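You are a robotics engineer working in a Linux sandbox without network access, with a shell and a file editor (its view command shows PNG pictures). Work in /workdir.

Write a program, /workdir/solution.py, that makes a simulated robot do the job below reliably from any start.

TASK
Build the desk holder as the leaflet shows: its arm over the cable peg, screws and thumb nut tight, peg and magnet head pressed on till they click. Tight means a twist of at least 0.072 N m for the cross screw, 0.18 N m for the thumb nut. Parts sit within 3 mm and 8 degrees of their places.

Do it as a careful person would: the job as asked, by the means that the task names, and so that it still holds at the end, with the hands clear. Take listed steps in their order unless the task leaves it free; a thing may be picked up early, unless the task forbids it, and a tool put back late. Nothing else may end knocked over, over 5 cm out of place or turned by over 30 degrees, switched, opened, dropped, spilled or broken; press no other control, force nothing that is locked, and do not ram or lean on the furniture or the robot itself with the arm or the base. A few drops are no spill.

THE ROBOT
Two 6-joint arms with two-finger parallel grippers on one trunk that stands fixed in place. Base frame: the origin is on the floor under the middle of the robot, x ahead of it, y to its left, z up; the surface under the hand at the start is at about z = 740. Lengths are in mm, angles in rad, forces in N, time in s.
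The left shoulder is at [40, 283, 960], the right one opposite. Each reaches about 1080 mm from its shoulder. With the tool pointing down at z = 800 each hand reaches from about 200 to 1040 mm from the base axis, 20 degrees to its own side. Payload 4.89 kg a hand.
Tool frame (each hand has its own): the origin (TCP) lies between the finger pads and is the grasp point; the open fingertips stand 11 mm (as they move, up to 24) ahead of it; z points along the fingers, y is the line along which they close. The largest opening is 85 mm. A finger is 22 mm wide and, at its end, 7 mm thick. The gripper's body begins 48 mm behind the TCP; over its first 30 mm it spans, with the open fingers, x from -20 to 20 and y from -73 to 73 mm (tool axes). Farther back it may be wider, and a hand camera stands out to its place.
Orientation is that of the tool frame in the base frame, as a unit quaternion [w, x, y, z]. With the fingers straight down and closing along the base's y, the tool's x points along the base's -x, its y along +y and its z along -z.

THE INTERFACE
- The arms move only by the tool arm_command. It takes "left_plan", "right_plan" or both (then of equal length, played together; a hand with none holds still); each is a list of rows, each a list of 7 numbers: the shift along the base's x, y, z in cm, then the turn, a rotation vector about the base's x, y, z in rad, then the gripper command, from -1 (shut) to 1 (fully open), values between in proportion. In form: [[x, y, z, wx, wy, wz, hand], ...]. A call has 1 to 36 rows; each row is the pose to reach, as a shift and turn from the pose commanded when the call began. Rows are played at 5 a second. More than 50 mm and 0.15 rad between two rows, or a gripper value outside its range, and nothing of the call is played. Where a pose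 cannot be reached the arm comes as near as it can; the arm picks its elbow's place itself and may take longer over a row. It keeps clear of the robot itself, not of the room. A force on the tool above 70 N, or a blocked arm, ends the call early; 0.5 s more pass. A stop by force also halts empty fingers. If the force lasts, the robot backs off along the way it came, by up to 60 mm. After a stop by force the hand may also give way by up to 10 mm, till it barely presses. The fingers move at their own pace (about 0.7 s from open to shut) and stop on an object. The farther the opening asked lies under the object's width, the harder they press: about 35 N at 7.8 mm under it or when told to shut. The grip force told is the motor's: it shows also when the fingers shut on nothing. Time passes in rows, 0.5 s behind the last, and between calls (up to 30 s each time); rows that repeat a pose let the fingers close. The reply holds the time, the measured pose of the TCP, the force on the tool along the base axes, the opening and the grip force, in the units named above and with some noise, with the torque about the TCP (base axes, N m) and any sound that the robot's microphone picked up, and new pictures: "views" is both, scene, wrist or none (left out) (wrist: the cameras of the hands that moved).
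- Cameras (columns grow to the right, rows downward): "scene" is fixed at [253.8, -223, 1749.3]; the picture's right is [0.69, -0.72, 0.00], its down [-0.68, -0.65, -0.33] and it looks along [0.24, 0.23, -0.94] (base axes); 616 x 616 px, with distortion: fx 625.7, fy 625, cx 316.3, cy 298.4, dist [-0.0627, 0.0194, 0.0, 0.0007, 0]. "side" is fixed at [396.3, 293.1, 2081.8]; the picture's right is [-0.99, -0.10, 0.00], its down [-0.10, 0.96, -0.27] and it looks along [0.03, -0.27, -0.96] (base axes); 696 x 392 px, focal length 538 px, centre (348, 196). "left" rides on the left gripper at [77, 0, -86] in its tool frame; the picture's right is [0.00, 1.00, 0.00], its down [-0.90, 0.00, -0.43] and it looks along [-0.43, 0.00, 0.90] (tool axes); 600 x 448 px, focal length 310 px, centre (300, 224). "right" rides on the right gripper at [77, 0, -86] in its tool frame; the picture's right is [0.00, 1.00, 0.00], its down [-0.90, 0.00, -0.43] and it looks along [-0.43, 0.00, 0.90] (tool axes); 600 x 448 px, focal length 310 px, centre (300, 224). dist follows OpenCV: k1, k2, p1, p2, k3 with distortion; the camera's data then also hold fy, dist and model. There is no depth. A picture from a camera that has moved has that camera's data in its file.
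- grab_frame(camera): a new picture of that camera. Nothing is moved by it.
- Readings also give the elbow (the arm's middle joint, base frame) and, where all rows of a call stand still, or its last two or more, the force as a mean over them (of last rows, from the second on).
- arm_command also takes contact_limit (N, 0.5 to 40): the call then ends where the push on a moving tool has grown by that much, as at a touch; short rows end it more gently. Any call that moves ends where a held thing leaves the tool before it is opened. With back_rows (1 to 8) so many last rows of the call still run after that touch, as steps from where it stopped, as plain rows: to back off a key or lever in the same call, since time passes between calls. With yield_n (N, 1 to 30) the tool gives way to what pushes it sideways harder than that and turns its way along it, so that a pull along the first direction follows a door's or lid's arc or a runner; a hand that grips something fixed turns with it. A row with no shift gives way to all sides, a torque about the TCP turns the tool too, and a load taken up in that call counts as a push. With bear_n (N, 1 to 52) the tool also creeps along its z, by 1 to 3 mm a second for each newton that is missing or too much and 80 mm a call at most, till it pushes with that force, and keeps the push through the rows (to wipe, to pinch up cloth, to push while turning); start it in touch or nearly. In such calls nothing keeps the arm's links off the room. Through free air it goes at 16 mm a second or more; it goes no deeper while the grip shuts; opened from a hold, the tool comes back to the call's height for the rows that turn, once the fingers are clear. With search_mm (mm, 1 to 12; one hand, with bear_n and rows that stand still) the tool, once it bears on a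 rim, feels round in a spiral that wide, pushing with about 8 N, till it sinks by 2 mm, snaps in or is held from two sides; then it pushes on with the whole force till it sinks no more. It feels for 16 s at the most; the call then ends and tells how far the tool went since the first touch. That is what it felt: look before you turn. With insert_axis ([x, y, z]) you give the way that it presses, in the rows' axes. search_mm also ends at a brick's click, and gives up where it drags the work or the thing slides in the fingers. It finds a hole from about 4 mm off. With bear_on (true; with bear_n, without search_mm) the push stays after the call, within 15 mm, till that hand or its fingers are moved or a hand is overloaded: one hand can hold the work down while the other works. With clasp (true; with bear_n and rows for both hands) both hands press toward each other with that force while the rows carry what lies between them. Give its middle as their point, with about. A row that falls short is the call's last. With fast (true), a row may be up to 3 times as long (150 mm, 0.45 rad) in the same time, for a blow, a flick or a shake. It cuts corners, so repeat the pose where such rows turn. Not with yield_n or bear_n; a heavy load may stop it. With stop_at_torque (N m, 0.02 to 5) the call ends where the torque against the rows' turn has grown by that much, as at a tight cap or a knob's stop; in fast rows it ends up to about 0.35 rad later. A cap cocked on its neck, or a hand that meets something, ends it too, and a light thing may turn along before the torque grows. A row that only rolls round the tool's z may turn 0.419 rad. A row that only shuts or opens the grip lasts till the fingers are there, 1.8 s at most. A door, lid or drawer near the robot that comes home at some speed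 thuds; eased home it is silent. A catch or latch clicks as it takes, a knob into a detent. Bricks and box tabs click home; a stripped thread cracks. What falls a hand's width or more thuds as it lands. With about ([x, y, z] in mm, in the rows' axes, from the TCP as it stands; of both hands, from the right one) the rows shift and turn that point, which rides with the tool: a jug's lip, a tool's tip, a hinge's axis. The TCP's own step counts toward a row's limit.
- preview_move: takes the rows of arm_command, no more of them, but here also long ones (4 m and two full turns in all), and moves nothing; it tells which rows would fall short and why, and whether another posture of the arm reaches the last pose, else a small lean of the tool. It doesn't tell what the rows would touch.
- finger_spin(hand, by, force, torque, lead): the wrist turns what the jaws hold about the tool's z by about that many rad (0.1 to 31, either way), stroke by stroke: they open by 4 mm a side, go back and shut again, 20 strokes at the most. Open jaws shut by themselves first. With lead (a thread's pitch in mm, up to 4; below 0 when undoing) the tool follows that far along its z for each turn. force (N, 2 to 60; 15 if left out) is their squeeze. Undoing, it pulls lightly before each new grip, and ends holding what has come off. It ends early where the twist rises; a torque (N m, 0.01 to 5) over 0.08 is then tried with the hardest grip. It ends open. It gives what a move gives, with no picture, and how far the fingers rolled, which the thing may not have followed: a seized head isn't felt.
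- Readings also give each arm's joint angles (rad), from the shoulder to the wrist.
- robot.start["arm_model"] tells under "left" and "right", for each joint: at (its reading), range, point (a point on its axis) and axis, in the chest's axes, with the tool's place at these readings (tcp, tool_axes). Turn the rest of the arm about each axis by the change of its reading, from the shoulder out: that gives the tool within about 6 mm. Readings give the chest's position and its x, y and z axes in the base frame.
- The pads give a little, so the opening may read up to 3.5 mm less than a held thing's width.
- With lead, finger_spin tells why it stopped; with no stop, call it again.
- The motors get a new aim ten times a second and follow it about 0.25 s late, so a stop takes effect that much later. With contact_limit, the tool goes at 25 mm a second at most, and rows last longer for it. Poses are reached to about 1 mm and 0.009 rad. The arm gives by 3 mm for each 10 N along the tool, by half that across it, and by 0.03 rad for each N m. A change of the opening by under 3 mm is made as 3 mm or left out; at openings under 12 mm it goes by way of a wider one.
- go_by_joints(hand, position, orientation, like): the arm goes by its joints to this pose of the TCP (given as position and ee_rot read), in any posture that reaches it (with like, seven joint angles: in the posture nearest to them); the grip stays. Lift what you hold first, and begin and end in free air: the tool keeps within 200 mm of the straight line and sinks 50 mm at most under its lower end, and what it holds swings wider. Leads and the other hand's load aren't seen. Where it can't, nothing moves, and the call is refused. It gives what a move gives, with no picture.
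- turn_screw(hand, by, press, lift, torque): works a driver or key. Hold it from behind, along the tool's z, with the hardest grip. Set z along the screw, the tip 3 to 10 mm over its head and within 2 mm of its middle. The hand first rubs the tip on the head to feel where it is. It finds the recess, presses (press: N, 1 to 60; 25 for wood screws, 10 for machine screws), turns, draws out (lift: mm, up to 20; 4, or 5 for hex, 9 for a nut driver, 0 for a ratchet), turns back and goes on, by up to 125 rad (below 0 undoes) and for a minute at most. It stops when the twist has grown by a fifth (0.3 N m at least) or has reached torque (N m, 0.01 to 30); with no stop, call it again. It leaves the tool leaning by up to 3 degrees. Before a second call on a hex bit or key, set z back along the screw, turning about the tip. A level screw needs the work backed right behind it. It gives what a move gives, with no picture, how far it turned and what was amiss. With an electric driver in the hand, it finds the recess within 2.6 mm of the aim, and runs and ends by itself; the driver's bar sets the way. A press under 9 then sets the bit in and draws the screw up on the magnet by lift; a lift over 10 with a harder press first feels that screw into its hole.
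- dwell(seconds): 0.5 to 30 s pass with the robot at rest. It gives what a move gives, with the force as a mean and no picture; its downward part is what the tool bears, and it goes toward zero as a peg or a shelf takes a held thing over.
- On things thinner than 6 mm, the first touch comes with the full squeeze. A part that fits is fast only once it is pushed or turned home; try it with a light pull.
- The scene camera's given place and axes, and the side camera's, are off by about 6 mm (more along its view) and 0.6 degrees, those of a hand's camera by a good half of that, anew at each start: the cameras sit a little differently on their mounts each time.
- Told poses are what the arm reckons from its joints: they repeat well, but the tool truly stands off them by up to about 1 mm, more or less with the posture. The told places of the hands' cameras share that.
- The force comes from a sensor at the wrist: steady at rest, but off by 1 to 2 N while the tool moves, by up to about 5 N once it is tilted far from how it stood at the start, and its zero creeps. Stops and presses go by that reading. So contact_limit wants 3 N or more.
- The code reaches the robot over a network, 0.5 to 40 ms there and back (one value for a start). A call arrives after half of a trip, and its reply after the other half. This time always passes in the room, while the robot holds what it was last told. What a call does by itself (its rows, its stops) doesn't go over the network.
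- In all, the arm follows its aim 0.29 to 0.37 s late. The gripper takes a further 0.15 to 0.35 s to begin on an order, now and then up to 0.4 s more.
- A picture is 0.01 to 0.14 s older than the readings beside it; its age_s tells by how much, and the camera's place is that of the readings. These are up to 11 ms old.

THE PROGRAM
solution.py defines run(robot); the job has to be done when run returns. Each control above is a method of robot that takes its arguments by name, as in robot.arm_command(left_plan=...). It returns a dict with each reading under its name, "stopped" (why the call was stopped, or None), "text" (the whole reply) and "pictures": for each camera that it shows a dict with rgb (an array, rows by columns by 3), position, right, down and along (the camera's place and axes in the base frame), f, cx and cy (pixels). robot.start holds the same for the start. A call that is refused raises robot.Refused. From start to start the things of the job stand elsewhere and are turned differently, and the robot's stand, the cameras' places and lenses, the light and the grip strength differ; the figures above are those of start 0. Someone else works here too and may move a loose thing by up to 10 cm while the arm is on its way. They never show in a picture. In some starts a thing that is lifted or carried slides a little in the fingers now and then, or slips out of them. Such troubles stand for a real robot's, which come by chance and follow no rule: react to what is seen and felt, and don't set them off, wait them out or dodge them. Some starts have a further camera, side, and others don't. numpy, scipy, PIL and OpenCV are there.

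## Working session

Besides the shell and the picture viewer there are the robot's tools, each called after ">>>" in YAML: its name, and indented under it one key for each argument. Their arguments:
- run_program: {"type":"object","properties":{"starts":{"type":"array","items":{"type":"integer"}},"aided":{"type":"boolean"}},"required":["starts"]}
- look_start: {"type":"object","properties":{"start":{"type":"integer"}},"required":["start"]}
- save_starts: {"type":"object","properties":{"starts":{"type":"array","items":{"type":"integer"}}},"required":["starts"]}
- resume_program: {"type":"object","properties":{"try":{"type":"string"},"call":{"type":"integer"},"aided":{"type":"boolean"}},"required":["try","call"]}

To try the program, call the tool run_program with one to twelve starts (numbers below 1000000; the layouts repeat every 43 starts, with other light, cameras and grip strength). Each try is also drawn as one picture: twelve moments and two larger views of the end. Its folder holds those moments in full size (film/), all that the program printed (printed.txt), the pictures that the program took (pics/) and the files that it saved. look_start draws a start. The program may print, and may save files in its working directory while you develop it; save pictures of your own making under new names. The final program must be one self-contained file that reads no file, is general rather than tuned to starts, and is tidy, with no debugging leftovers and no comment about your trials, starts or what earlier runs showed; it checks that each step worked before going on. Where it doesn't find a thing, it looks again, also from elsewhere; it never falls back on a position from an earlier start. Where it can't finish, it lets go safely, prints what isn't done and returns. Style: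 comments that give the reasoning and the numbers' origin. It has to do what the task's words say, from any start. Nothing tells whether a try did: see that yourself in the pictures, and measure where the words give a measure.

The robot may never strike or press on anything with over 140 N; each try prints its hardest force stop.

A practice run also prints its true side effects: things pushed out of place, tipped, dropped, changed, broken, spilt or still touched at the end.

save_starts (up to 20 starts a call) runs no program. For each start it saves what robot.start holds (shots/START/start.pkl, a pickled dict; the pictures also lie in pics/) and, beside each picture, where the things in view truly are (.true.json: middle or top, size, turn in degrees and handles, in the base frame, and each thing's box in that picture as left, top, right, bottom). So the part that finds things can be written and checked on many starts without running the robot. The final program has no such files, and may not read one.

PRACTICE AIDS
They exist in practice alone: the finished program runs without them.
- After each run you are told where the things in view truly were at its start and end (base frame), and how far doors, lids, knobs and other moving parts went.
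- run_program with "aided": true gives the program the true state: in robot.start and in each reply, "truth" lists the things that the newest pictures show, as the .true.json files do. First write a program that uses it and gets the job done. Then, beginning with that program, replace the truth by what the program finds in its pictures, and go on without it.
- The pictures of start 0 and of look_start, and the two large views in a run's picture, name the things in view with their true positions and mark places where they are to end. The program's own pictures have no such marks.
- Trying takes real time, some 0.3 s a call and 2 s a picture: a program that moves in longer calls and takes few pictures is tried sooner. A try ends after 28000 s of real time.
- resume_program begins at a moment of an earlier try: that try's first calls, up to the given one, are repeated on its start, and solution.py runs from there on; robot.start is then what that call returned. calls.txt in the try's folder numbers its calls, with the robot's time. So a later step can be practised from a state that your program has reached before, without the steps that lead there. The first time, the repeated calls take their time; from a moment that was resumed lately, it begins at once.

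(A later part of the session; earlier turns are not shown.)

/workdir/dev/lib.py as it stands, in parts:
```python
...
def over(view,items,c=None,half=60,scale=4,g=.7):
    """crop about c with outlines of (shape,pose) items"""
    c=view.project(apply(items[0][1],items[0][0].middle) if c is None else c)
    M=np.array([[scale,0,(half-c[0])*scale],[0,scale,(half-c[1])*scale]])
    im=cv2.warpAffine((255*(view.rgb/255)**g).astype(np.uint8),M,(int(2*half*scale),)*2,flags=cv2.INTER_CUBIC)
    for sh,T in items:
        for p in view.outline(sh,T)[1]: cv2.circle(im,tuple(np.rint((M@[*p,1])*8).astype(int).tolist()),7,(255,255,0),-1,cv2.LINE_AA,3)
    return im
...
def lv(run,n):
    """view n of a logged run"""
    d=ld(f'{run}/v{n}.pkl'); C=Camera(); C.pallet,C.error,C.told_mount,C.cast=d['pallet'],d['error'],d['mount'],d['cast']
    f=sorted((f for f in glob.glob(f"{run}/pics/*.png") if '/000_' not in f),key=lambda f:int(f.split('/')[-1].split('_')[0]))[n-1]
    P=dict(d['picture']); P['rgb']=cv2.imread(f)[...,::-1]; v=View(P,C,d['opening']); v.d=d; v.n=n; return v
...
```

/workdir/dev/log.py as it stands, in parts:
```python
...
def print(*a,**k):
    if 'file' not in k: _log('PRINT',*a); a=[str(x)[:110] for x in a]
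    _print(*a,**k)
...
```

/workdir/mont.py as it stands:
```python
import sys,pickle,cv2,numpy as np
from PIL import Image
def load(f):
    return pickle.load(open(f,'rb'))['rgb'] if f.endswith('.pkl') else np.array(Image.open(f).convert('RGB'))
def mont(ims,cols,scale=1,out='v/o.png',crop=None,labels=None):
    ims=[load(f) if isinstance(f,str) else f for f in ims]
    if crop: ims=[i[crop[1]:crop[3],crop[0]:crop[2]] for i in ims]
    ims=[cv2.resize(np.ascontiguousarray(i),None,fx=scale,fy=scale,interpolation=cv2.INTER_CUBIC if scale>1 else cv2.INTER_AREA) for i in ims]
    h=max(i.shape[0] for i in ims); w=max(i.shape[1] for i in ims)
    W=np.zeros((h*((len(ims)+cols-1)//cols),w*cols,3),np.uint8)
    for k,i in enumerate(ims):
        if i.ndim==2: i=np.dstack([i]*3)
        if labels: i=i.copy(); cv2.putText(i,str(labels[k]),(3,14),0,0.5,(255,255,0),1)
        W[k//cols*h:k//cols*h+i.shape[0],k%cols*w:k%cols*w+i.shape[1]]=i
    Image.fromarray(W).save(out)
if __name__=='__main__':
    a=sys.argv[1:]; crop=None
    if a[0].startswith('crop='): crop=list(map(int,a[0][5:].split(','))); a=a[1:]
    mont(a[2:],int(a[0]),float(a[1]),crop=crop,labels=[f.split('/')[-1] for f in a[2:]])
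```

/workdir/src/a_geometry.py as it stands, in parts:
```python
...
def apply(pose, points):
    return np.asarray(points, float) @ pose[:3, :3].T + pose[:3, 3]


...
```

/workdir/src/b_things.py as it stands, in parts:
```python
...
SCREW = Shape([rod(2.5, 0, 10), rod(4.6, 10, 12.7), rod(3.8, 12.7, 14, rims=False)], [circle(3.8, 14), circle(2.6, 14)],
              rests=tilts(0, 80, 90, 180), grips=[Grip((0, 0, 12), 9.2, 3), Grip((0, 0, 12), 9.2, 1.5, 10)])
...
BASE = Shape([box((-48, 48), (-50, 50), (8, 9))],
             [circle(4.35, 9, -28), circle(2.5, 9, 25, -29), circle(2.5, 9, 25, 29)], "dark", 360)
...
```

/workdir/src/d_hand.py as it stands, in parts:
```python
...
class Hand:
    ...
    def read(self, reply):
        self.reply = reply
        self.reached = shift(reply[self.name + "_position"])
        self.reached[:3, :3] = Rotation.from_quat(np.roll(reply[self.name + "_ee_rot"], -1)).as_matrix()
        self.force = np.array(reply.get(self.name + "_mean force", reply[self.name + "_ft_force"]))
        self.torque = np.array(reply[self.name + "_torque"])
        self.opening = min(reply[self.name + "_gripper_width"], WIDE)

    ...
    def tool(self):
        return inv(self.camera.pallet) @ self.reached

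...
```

```bash
cd /workdir && ./lg 016 7 "column in its pocket #" 22 190; echo ...; grep -B9 -m1 "shifted too far" runs/016_start7/log.txt | cut -c1-160; grep "hardest" runs/016_start7/log.txt | cut -c1-150
```

```text
  109 ===== setting the column in its pocket #73 cpu 13
  115 inspect [column] -> fit(158.9 -171.7 0.0 t0.0 y171.5) s0.71 m644 v21
  115 plan [column] -> plan right pick[159 -172 101 lean 0 0 spin -24] put[65 0 110 lean 0 0 spin -15] open32 grip(0, 0, 92)/16 final=1 v21
  130 pick [column] v22 (159.5 -171.5 0.0 t0.0 y171.3) w17.5
  133 check_hold v23 d [ 0.37  0.28 -0.04] [-0.03  0.37 -0.05] fit(65.3 -0.3 25.3 t0.3 y179.7) s0.61 m338
  133 track [base [v23]] [fit(40.4 0.1 0.0 t0.0 y0.2) s0.82 m493]
  150 track [base [v24 v25]] [fit(40.0 0.3 0.0 t0.0 y0.2) s0.73 m684]
  150 measure [column] -> -0.05 fit(65.1 0.2 8.9 t0.0 y0.0) s0.66 m815
  150 ===== setting the first screw in #101 cpu 17
  156 inspect [screw] -> fit(-19.8 120.0 12.0 t0.0 y-0.0) s0.51 m74 v27
  156 plan [screw] -> plan right pick[-12 115 44 lean 13 22 spin -30] put[68 38 42 lean -24 6 spin 75] open23 grip(0, 0, 12)/3 final=1 v27
  170 pick [screw] v28 (-19.9 120.1 12.0 t0.0 y-30.0) w8.8
  176 check_hold v29 d [ 1.61  0.03 -3.65] [0.   0.15 0.  ] fit(65.7 28.9 32.4 t0.0 y75.1) s0.50 m40
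  176 track [column [v29]] [fit(40.0 0.2 0.0 t0.0 y0.1) s0.79 m353 fit(65.1 -0.3 9.0 t0.0 y0.0) s0.54 m307]
  181    #120 {cl: 4} p [652.3, 8.0, 791.8] F [-0.1, -1.5, 0.9] T 0.01 w 8.8 ['touch']
  183    #121 {'bear_n': 4, ax} p [652.3, 8.0, 791.8] F [-1.0, -2.4, 5.0] T -0.01 w 8.8 []
  190    #122 {'bear_n': 9, 'search_mm': 4, ax} p [651.5, 7.2, 791.9] F [1.2, -0.5, 0.9] T 0.04 w 8.8 ['went: [-1.0, -0.7, 0.0]', 'it sank and bears again, or is held from two sides']
  191    #123 {cl: 4} p [651.5, 7.3, 791.9] F [0.0, -1.4, 0.4] T 0.03 w 8.8 ['touch']
  193    #124 {'bear_n': 4, ax} p [651.6, 7.4, 791.9] F [-0.8, -2.0, 4.3] T 0.02 w 8.8 []
  194 check_hold v30 d [0.3  0.05 0.02] [0. 0. 0.] fit(64.4 28.2 25.5 t0.2 y74.8) s0.35 m17
  194 track [column [v30]] [fit(39.7 -0.1 0.0 t0.0 y0.1) s0.75 m286 fit(64.7 -0.7 9.0 t0.0 y0.0) s0.54 m333]
  199    #129 {cl: 4} p [652.2, 7.5, 791.8] F [-0.4, -1.5, 1.2] T -0.02 w 8.8 ['touch']
...
  580    #314 arm_comma {'bear_n': 4, 'insert_axis': [0, 0, -1]} p [567.9, 99.3, 794.6] F [-2.4, 0.3, 4.5] T -0.02 w 8.8 []
  580 lower [] -> 3.21 
  586    #315 arm_comma {'bear_n': 9, 'search_mm': 4, 'insert_axis': [0, 0, -1]} p [567.1, 98.3, 794.9] F [0.3, 1.1, -0.6] T -0.01 w 8.8 ['went: [-0.8, -1.2, 0.
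  587    #316 arm_comma {'contact_limit': 4} p [567.1, 98.3, 794.9] F [0.3, -0.6, 0.2] T -0.01 w 8.8 ['touch']
  589    #317 arm_comma {'bear_n': 4, 'insert_axis': [0, 0, -1]} p [567.1, 98.4, 794.9] F [-0.5, -1.6, 4.6] T -0.01 w 8.8 []
  589 lower [] -> 3.38 
  589 !! set_down Retry the screw would not go in v48 
  589 PRINT Starting over with setting the first screw in: the screw would not go in
  594 check_hold v49 d [-3.82 -0.    2.1 ] [ -0.   -12.82   0.  ] fit(-19.7 122.1 30.8 t12.9 y73.4) s0.54 m51
  594 !! set_down Retry the screw has shifted too far in the fingers v49 
  608    #329 arm_comma {} p [569.3, 102.2, 851.5] F [0.4, -1.9, 4.4] T -0.05 w 8.8 ['stops so far: 1, the hardest at 135 N', 'stopped in row 5 (right
  610    #330 arm_comma {} p [567.6, 102.0, 848.5] F [-1.8, -2.5, 2.3] T 0.07 w 8.8 ['stops so far: 1, the hardest at 135 N']
  610    #331 arm_comma {'contact_limit': 8} p [567.6, 102.2, 848.4] F [-0.9, -1.5, 0.1] T 0.03 w 8.8 ['stops so far: 1, the hardest at 135 N', 'touch
  612    #332 arm_comma {} p [567.8, 102.2, 848.1] F [-0.6, -1.5, -0.4] T 0.04 w 8.8 ['stops so far: 1, the hardest at 135 N']
  614    #333 arm_comma {'contact_limit': 8} p [567.9, 102.3, 867.3] F [-0.3, -1.3, -0.4] T 0.0 w 8.8 ['stops so far: 1, the hardest at 135 N']
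  615    #334 arm_comma {} p [570.8, 105.2, 844.1] F [3.9, 3.4, -8.1] T -0.12 w 8.8 ['stops so far: 2, the hardest at 153 N', 'stopped in row 5 (right
  617    #335 arm_comma {} p [569.6, 103.5, 848.2] F [-0.9, -1.2, 2.2] T 0.03 w 8.8 ['stops so far: 2, the hardest at 153 N']
  618    #336 arm_comma {'contact_limit': 8} p [570.4, 104.4, 843.8] F [4.9, 2.5, -6.9] T -0.19 w 8.8 ['stops so far: 2, the hardest at 153 N', 'touch
  619    #337 arm_comma {} p [569.5, 103.8, 845.3] F [-0.9, -2.2, 2.5] T 0.04 w 8.8 ['stops so far: 3, the hardest at 153 N', 'stopped in row 4 (right
  620    #338 arm_comma {'contact_limit': 8} p [570.2, 104.3, 843.0] F [0.8, -0.3, -2.3] T -0.03 w 8.8 ['stops so far: 3, the hardest at 153 N', 'touc
  621    #339 arm_comma {} p [570.1, 104.4, 843.5] F [1.4, 0.3, -2.2] T -0.06 w 8.8 ['stops so far: 3, the hardest at 153 N']
  622    #340 arm_comma {'contact_limit': 8} p [570.3, 104.3, 843.8] F [-0.1, -1.9, -2.1] T -0.01 w 8.8 ['stops so far: 3, the hardest at 153 N', 'tou
```

```bash
cd /workdir && cat > /tmp/t.py <<'E'
exec(open('dev/lib.py').read())
def tr(v,names): return [(t['name'][:9],t['centre'],t['yaw'],t['tilt']) for t in v.d['truth'] if any(n in t['name'] for n in names)]
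r='runs/016_start10'
for n in (41,42,43,44,45,46,47,48,51): print(n,tr(lv(r,n),('driver','base')))
ims=[over(lv(r,51),[(BASE,lv(r,51).d['base'])],half=180,scale=1)]
r='runs/016_start7'
for n in (29,30,31,34,49):
    v=lv(r,n); print(n,[t for t in tr(v,('cross screw',)) if t[1][2]>772 and t[1][2]<850],apply(v.camera.pallet@v.tool@v.d['held'],SCREW.middle)); ims.append(over(v,[(SCREW,v.tool@v.d['held'])],half=36,scale=5))
mont(ims,3)
E
python3 /tmp/t.py
```

```text
41 [('cross scr', [499.0, 103.0, 893.0], 97.0, 86), ('weighted ', [475.0, 70.0, 758.0], -90.0, 0)]
42 [('cross scr', [499.0, 103.0, 894.0], 107.0, 86), ('weighted ', [475.0, 70.0, 758.0], -90.0, 0)]
43 [('cross scr', [498.0, 103.0, 893.0], 109.0, 86), ('weighted ', [475.0, 70.0, 758.0], -90.0, 0)]
44 [('cross scr', [497.0, 45.0, 893.0], 103.0, 87), ('weighted ', [475.0, 70.0, 758.0], -90.0, 0)]
45 [('cross scr', [498.0, 45.0, 895.0], 104.0, 86), ('weighted ', [475.0, 70.0, 758.0], -90.0, 0)]
46 [('cross scr', [499.0, 46.0, 894.0], 101.0, 87), ('weighted ', [475.0, 70.0, 758.0], -90.0, 0)]
47 [('cross scr', [497.0, 46.0, 894.0], 109.0, 87), ('weighted ', [475.0, 70.0, 758.0], -90.0, 0)]
48 [('cross scr', [454.0, 329.0, 939.0], 99.0, 86), ('weighted ', [475.0, 66.0, 762.0], -90.0, 4)]
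51 [('weighted ', [475.0, 66.0, 762.0], -90.0, 4), ('cross scr', [456.0, 331.0, 854.0], 115.0, 88)]
29 [('cross scr', [651.0, -1.0, 787.0], 15.0, 1)] [650.4   -1.45 786.43]
30 [('cross scr', [649.0, -1.0, 780.0], 13.0, 1)] [649.17  -1.74 783.4 ]
31 [('cross scr', [650.0, 0.0, 781.0], 12.0, 7)] [649.73  -1.77 785.27]
34 [('cross scr', [566.0, 91.0, 789.0], 12.0, 0)] [565.38  89.58 792.44]
49 [('cross scr', [565.0, 89.0, 790.0], 9.0, 0)] [564.25  89.36 792.44]
```

View /workdir/v/o.png

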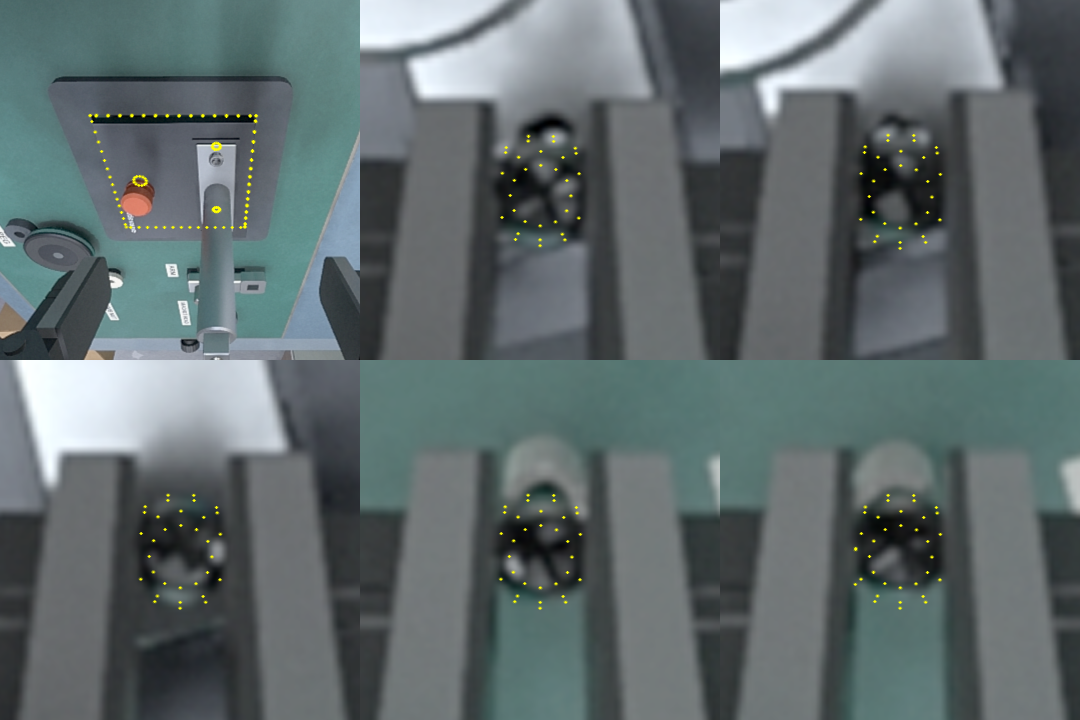

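```bash
cd /workdir && ./lg 016 22 "cable peg #" 42 175 | grep -v track; echo; grep -h turn_scre runs/016_start{22,11}/log.txt | sed 's/{.*}//' | cut -c1-150 | awk 'NR<8||(NR>9&&NR<17)'; grep -B3 -A6 "left the tool" runs/016_start11/log.txt | grep -v PRINT| cut -c1-150 | head -12
```

```text
   40 ===== pressing in the cable peg #41 cpu 8
   53 inspect [cable peg] -> fit(205.9 -175.7 12.7 t177.8 y-180.0) s0.66 m280 v15
   53 plan [cable peg] -> plan left pick[198 -190 16 lean 37 -23 spin -119] put[0 -215 26 lean -45 0 spin -90] open34 grip(0, 0, 13.5)/1.2 final=0 v15
   72 pick [cable peg] v16 (205.5 -176.1 12.7 t177.8 y60.0) w19.5
   78 check_hold v17 d [-3.25 -0.03  3.7 ] [-0.02  4.27  0.  ] fit(-0.0 -222.8 27.9 t94.2 y92.2) s0.70 m163
   78 !! set_down Retry the cable peg has shifted too far in the fingers v17 
   83 check_hold v18 d [-0.03  0.03 -0.  ] [-0.01  0.19  0.  ] fit(0.2 -217.8 29.7 t94.0 y96.9) s0.71 m167
   88    #64 {cl: 4} p [484.9, -89.5, 779.0] F [-1.0, -1.2, -0.1] T 0.09 w 19.5 ['touch']
   90    #65 {'bear_n': 4, ax} p [484.9, -89.4, 778.9] F [-1.4, -0.9, 4.1] T 0.09 w 19.5 []
   93 set_down [] 
  101 inspect [cable peg] -> fit(-0.4 -214.0 10.0 t91.1 y96.5) s0.66 m307 v20
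  101 plan [cable peg] -> plan left pick[0 -246 28 lean 36 1 spin 91] put[25 13 33 lean -39 39 spin 45] open34 grip(0, 0, 18)/1.5 final=1 v20
  135 pick [cable peg] v21 (-0.5 -214.0 10.0 t91.1 y-83.5) w19.5
  141 check_hold v22 d [ 0.14 -0.12  0.02] [ 0.01 -0.04 -0.  ] fit(11.2 -0.2 23.4 t0.0 y44.8) s0.53 m137
  145    #87 {cl: 4} p [509.8, 134.1, 790.3] F [-1.7, -0.7, -2.2] T 0.09 w 19.5 ['touch']
  147    #88 {'bear_n': 4, ax} p [510.0, 134.2, 789.9] F [-3.0, -0.5, 5.0] T 0.1 w 19.5 []
  152    #89 {'bear_n': 10, 'search_mm': 4, ax} p [510.6, 134.6, 789.8] F [-2.0, -1.4, -1.7] T 0.1 w 19.5 ['the left tool went since the first touch: [0.8, 0.3, -0.4]', 'it sa
  154    #90 {'bear_n': 10, ax} p [510.8, 134.9, 788.4] F [-3.0, -0.6, 8.5] T 0.12 w 19.5 []
  167 measure [cable peg] -> 4.35 fit(12.4 0.6 6.4 t1.7 y-0.1) s0.56 m275
  174    #102 {cl: 4} p [496.9, 120.4, 805.9] F [0.3, -0.2, 0.7] T -0.01 w 0.0 ['touch']
  176    #103 {'bear_n': 25} p [497.0, 119.9, 801.4] F [-3.9, -1.9, 23.8] T -0.02 w 0.0 ['heard: snap']
  178    #104 {'bear_n': 25} p [497.1, 120.0, 801.4] F [-4.0, -2.0, 24.0] T -0.03 w 0.0 []
  187 measure [cable peg] -> -0.01 fit(12.1 0.0 2.0 t0.7 y-0.1) s0.59 m301
  187 ===== setting the column in its pocket #112 cpu 40
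  196 inspect [column] -> fit(-71.0 214.1 0.0 t0.0 y172.9) s0.72 m656 v28
  202 plan [column] -> plan right pick[-71 214 101 lean 0 0 spin 98] put[65 -0 110 lean 0 0 spin 105] open32 grip(0, 0, 92)/16 final=1 v28
  207    #122 {'fast': True} p [412.9, 324.8, 1118.1] F [-0.3, 0.0, 0.0] T 0.0 w 32.1 ['right hand out of reach, approached as far as the arm can: row 17 (row 17: joint 3 at i
  207 !! pick Retry the hand fell short of its aim v28 
  214 inspect [column] -> fit(-71.1 214.5 0.0 t0.0 y173.1) s0.74 m670 v30
  214 plan [column] -> plan right pick[-71 215 101 lean 0 0 spin 8] put[65 -0 110 lean 0 -0 spin 15] open32 grip(0, 0, 92)/16 final=1 v30
  227 pick [column] v31 (-70.8 214.5 0.0 t0.0 y173.1) w17.7
  231 check_hold v32 d [-0.25 -0.21 -0.05] [ 0.29  0.07 -0.17] fit(65.2 0.0 26.6 t0.1 y179.7) s0.56 m304
  247 measure [column] -> -0.22 fit(65.1 0.1 8.8 t0.1 y0.2) s0.69 m803
  247 ===== setting the first screw in #151 cpu 47
  252 inspect [screw] -> fit(-20.0 120.1 12.0 t0.0 y-0.0) s0.51 m72 v36
  252 plan [screw] -> plan right pick[-11 118 44 lean 6 24 spin -15] put[62 38 42 lean -24 -7 spin 105] open23 grip(0, 0, 12)/3 final=1 v36
  266 pick [screw] v37 (-20.0 120.1 12.0 t0.0 y-15.0) w8.7

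  423    #228 turn_scre  p [549.7, 148.4, 950.5] F [-1.0, 0.0, -0.8] T -0.04 w 31.2 ['turned: 13.23']
  487    #235 turn_scre  p [549.2, 148.9, 948.8] F [-0.4, 0.3, -1.6] T -0.03 w 30.9 ['turned: 12.706']
  536    #241 turn_scre  p [549.6, 149.5, 942.4] F [-0.9, 0.7, -0.1] T -0.04 w 30.9 ['turned: 9.913', 'stopped: the twist has grown']
  607    #247 turn_scre  p [549.1, 91.7, 950.4] F [-0.7, -0.2, -2.1] T -0.04 w 30.0 ['turned: 13.404']
  681    #254 turn_scre  p [548.5, 93.0, 948.1] F [-0.4, 0.2, 0.4] T -0.02 w 29.7 ['turned: 0.0', 'stopped: the bit has found no recess']
  751    #260 turn_scre  p [550.2, 91.3, 949.5] F [-0.5, 0.1, -1.6] T -0.03 w 29.1 ['turned: 0.0', 'stopped: the bit has found no recess']
  791    #268 turn_scre  p [543.4, 85.4, 941.0] F [-0.7, -0.1, 0.2] T -0.04 w 29.1 ['turned: 1.239', 'stopped: the bit has found no recess']
  994    #328 turn_scre  p [550.2, 147.6, 948.6] F [-0.9, -0.2, -0.1] T -0.18 w 29.1 ['turned: 0.052', 'stopped: the twist has grown']
  390    #219 turn_scre  p [548.3, 100.0, 951.0] F [-0.4, -0.2, -1.2] T 0.01 w 31.4 ['turned: 16.825']
  455    #226 turn_scre  p [547.5, 100.2, 948.1] F [0.1, -0.2, -0.6] T 0.01 w 30.0 ['turned: 14.364']
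  493    #233 turn_scre  p [549.1, 98.8, 942.3] F [0.0, -0.3, 1.9] T -0.15 w 29.7 ['turned: 4.8', 'stopped: the twist has grown']
  569    #239 turn_scre  p [547.5, 41.9, 946.6] F [-0.6, -0.4, -0.7] T 0.01 w 29.0 ['turned: 15.062']
  632    #246 turn_scre  p [547.7, 43.1, 945.4] F [-0.5, -0.2, -1.1] T 0.02 w 29.0 ['turned: 12.793']
  683    #253 turn_scre  p [548.0, 42.2, 938.7] F [0.0, -0.7, 0.6] T -0.14 w 29.0 ['turned: 8.098', 'stopped: the twist has grown']
  860 inspect [screwdriver] -> fit(19.5 255.0 0.0 t1.6 y-9.0) s0.72 m274 v79
  860 plan [screwdriver] -> plan left pick[22 251 176 lean 1 1 spin -9] put[65 -32 198 lean 0 0 spin 0] open44 grip(0, 0, 172)/20 final=1 v79
  868    home_in err [ 0.03 -0.66 -0.45] [-0.38 -0.85 -6.36]
  874    #348 arm_comma {'contact_limit': 8} p [506.3, 320.3, 991.6] F [-0.6, -0.1, 0.3] T 0.02 w 0.0 ['stopped in row 17 (left hand): the held thing 
  874 !! pick Retry stopped in row 17 (left hand): the held thing left the tool; the commanded pose is now the measured one v80 
  884 inspect [screwdriver] -> fit(19.5 255.0 0.0 t1.8 y-9.0) s0.73 m284 v82
  884 plan [screwdriver] -> plan left pick[23 251 176 lean 1 1 spin -9] put[65 -32 198 lean 0 0 spin 0] open44 grip(0, 0, 172)/20 final=1 v82
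  893    home_in err [-0.04 -0.32  0.37] [ 2.56 -2.18 -1.35]
  900 pick [screwdriver] -> None v83 (19.5 255.0 0.0 t1.8 y-9.0) w29.0
  905 check_hold v84 d [-0.01 -0.19 -4.57] [ 0.06 -0.02 -0.01] fit(65.4 -32.5 44.1 t0.2 y0.0) s0.78 m160
  907 check_hold v85 d [-0.05 -0.04 -0.  ] [ 0.01 -0.02  0.  ] fit(65.3 -32.1 39.6 t0.1 y0.0) s0.80 m166
```

```bash
cd /workdir && cat >> dev/lib.py <<'E'
def tr(v,names): return [(t['name'].split()[-1],*map(int,t['centre']),int(t['yaw']),t['tilt']) for t in v.d['truth'] if any(t['name'].endswith(n) for n in names)]
E
./lg 016 22 "#241" 14 150 | grep -v turn_; cat > /tmp/t.py <<'E'
exec(open('dev/lib.py').read())
r='runs/016_start22'; ims=[]
for n in range(53,59):
    v=lv(r,n); print(n,tr(v,('base','screw'))); ims.append(over(v,[],c=np.array([65,-29,20.]),half=40,scale=4))
mont(ims,3)
r='runs/016_start11'
for n in range(50,60): print(n,tr(lv(r,n),('base',)),end='')
E
python3 /tmp/t.py; grep -B1 -A2 "#253" runs/016_start11/log.txt | cut -c1-100
```

```text
  545 check_hold v53 d [ 0.13 -0.06 -0.01] [ 0.01  0.08 -0.  ] fit(65.7 -29.2 39.3 t0.2 y0.4) s0.76 m163
  545 track [screw [v53]] [fit(40.1 0.1 0.0 t0.0 y0.1) s0.90 m415]
  615 check_hold v54 d [ 0.43  0.3  -0.03] [-0.09  0.2   0.01] fit(64.3 -28.1 38.9 t0.3 y-0.0) s0.73 m146
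  615 track [screw [v54]] [fit(40.3 0.3 0.0 t0.0 y0.1) s0.90 m410]
  685 check_hold v55 d [ 0.75 -0.02 -0.04] [-0.    0.32 -0.02] fit(64.8 -29.2 38.7 t0.4 y0.4) s0.72 m145
  685 track [screw [v55]] [fit(40.4 0.3 0.0 t0.0 y0.1) s0.91 m421]
  756 check_hold v56 d [ 5.5  -0.14 -1.56] [ 0.03  1.63 -0.06] fit(60.6 -29.1 40.9 t1.5 y0.4) s0.76 m162
  757 check_hold v57 d [-0.08 -0.07  0.01] [ 0.03 -0.03 -0.04] fit(65.4 -29.3 38.8 t0.1 y0.4) s0.76 m161
  757 track [screw [v57]] [fit(40.4 0.1 0.0 t0.0 y0.2) s0.89 m416]
53 [('screw', 550, 91, 767, -104, 0), ('screw', 550, 149, 763, 148, 0), ('base', 525, 120, 758, -90, 0)]
54 [('screw', 550, 91, 766, -136, 0), ('screw', 550, 149, 763, 148, 0), ('base', 525, 120, 758, -90, 0)]
55 [('screw', 550, 91, 766, -142, 0), ('screw', 550, 149, 763, 148, 0), ('base', 525, 120, 758, -90, 0)]
56 [('screw', 550, 91, 766, -149, 0), ('screw', 550, 149, 763, 148, 0), ('base', 525, 120, 758, -90, 0)]
57 [('screw', 550, 91, 766, -149, 0), ('screw', 550, 149, 763, 148, 0), ('base', 525, 120, 758, -90, 0)]
58 [('screw', 550, 91, 766, 119, 0), ('screw', 550, 149, 763, 148, 0), ('base', 525, 120, 758, -90, 0)]
50 [('base', 525, 70, 758, -90, 0)]51 [('base', 525, 70, 758, -90, 0)]52 [('base', 525, 70, 758, -90, 0)]53 [('base', 525, 70, 758, -90, 0)]54 [('base', 525, 70, 758, -90, 0)]55 [('base', 525, 70, 758, -90, 0)]56 [('base', 525, 70, 758, -90, 0)]57 [('base', 525, 70, 758, -90, 0)]58 [('base', 525, 70, 758, -90, 0)]59 [('base', 527, 67, 765, -87, 5)]  643    home_in err [ 0.07  0.93 -0.1 ] [-3.55 -0.47 -1.28]
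  683    #253 turn_scre {'hand': 'left', 'by': 60, 'press': 10, 'lift': 4, 'torque': 0.15} p [548.0,
  691 check_hold v59 d [ 0.01 -0.18 -0.01] [ 0.06  0.02 -0.06] fit(20.0 255.5 84.3 t0.2 y-8.0) s0.75
  694    home_in err [-0.32  0.4  -0.1 ] [-2.74  0.18 -0.94]
```

View /workdir/v/o.png

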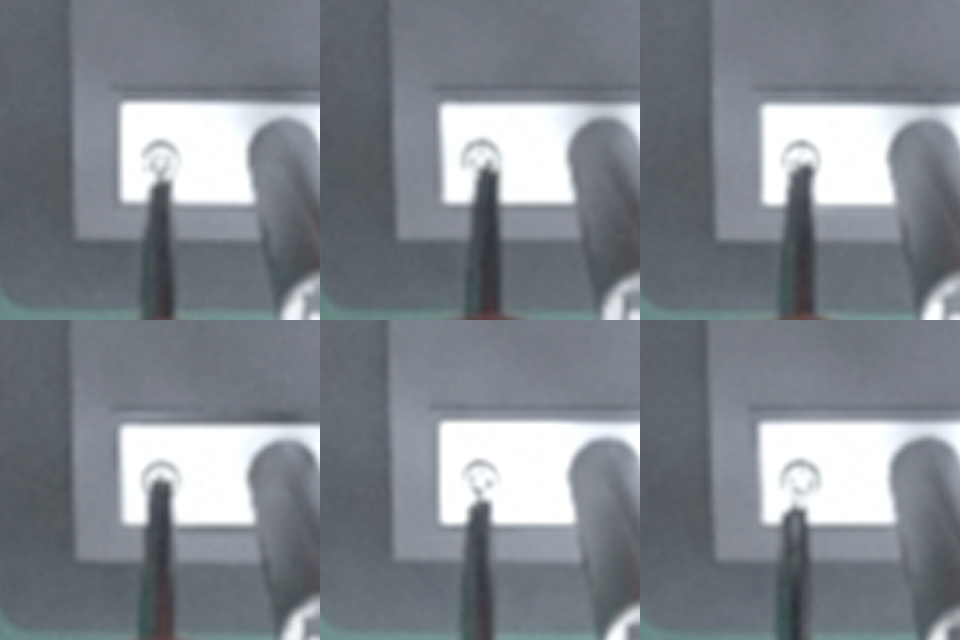

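```bash
cd /workdir && grep -h " T \[" runs/009_start11/printed.txt | cut -c1-150 | tail -8;  sed -n '/^def run/,$p' runs/009_start11/solution.py | cut -c1-210 | head -24; grep -h " T \[" runs/010_start11/printed.txt | cut -c1-150 | tail -7
```

```text
start t 262.0 p [550.2  99.6 944.5] F [-0.8 -0.4 -0.8] T [ 0.06 -0.12 -0.01] w 29.0 ['taken']
back t 265.4 p [550.2  99.6 944.5] F [-0.2 -0.4 -0.8] T [ 0.06 -0.04  0.01] w 29.0 []
bear t 267.0 p [550.9  98.9 939.5] F [-2.   0.5 13.6] T [0.09 0.08 0.  ] w 29.0 []
turn t 274.1 p [550.1  98.9 938.8] F [-0.9 -0.1  8.5] T [0.06 0.01 0.01] w 29.0 []
back t 278.1 p [549.9 100.  942.2] F [-0.5 -0.2 -0.6] T [ 0.04 -0.09  0.01] w 29.0 []
bear t 279.6 p [550.4  99.5 938.8] F [-1.1 -0.5 11.2] T [ 0.04 -0.05  0.01] w 29.0 []
turn t 285.3 p [549.   99.  938.5] F [-0.5 -0.6  1.2] T [ 0.1  -0.09  0.02] w 29.0 ['stopped in row 21 (left hand): the torque grew by the amount aske
def run(robot):
    L, Rr = Arm(robot,'left'), Arm(robot,'right')
    A=L; A.g=0
    A.say('start')
    for st in range(2):
        A.play([(A.cp,rz(1.5*np.pi*i/12)@A.cR,0) for i in range(1,13)]); A.say('back')
        A.still(4,bear_n=10,bear_on=True); A.say('bear')
        A.play([(A.cp,rz(-1.5*np.pi*i/32)@A.cR,0) for i in range(1,33)],bear_n=10,bear_on=True,stop_at_torque=0.06); A.say('turn'); tr(robot,'left','cross screw')
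        if A.r['stopped']: break
        A.cp=A.p.copy(); A.move(A.cp+Z*8)
    for k in range(24):
        R=rz(-0.06)@A.cR
        A.play([(A.cp,R,0)]*2,bear_n=10,bear_on=True); print(k,A.p[2],A.F,A.T,A.r['left_joint angles'][-1],A.r.get('heard'),[t['yaw'] for t in robot.grab_frame(camera='left')['truth'] if t['name']=='cross screw
turn t 389.9 p [549.4  41.8 937.2] F [-1.4 -0.9  9.3] T [ 0.03 -0.01  0.01] w 29.0 []
bear t 395.5 p [550.6  40.9 937. ] F [-1.5  0.1 10.2] T [0.16 0.08 0.01] w 29.0 []
turn t 399.4 p [550.8  40.7 936.7] F [-1.7  0.2  9.5] T [0.07 0.01 0.03] w 29.0 []
bear t 404.9 p [550.1  41.2 936.6] F [-1.6  0.3  9.4] T [0.17 0.04 0.03] w 29.0 []
turn t 406.1 p [549.9  41.3 936.6] F [-0.7 -0.4  1.3] T [ 0.15 -0.03 -0.1 ] w 29.0 ['stopped in row 4 (left hand): the torque grew by the amount asked
in t 421.5 p [503.2 324.6 988.2] F [-0.5 -0.4 -0.4] T [ 0.04 -0.07  0.02] w 29.0 []
home t 426.4 p [503.7 324.6 926.2] F [-0.8 -0.2 -0.5] T [ 0.03 -0.14  0.04] w 29.0 []
```

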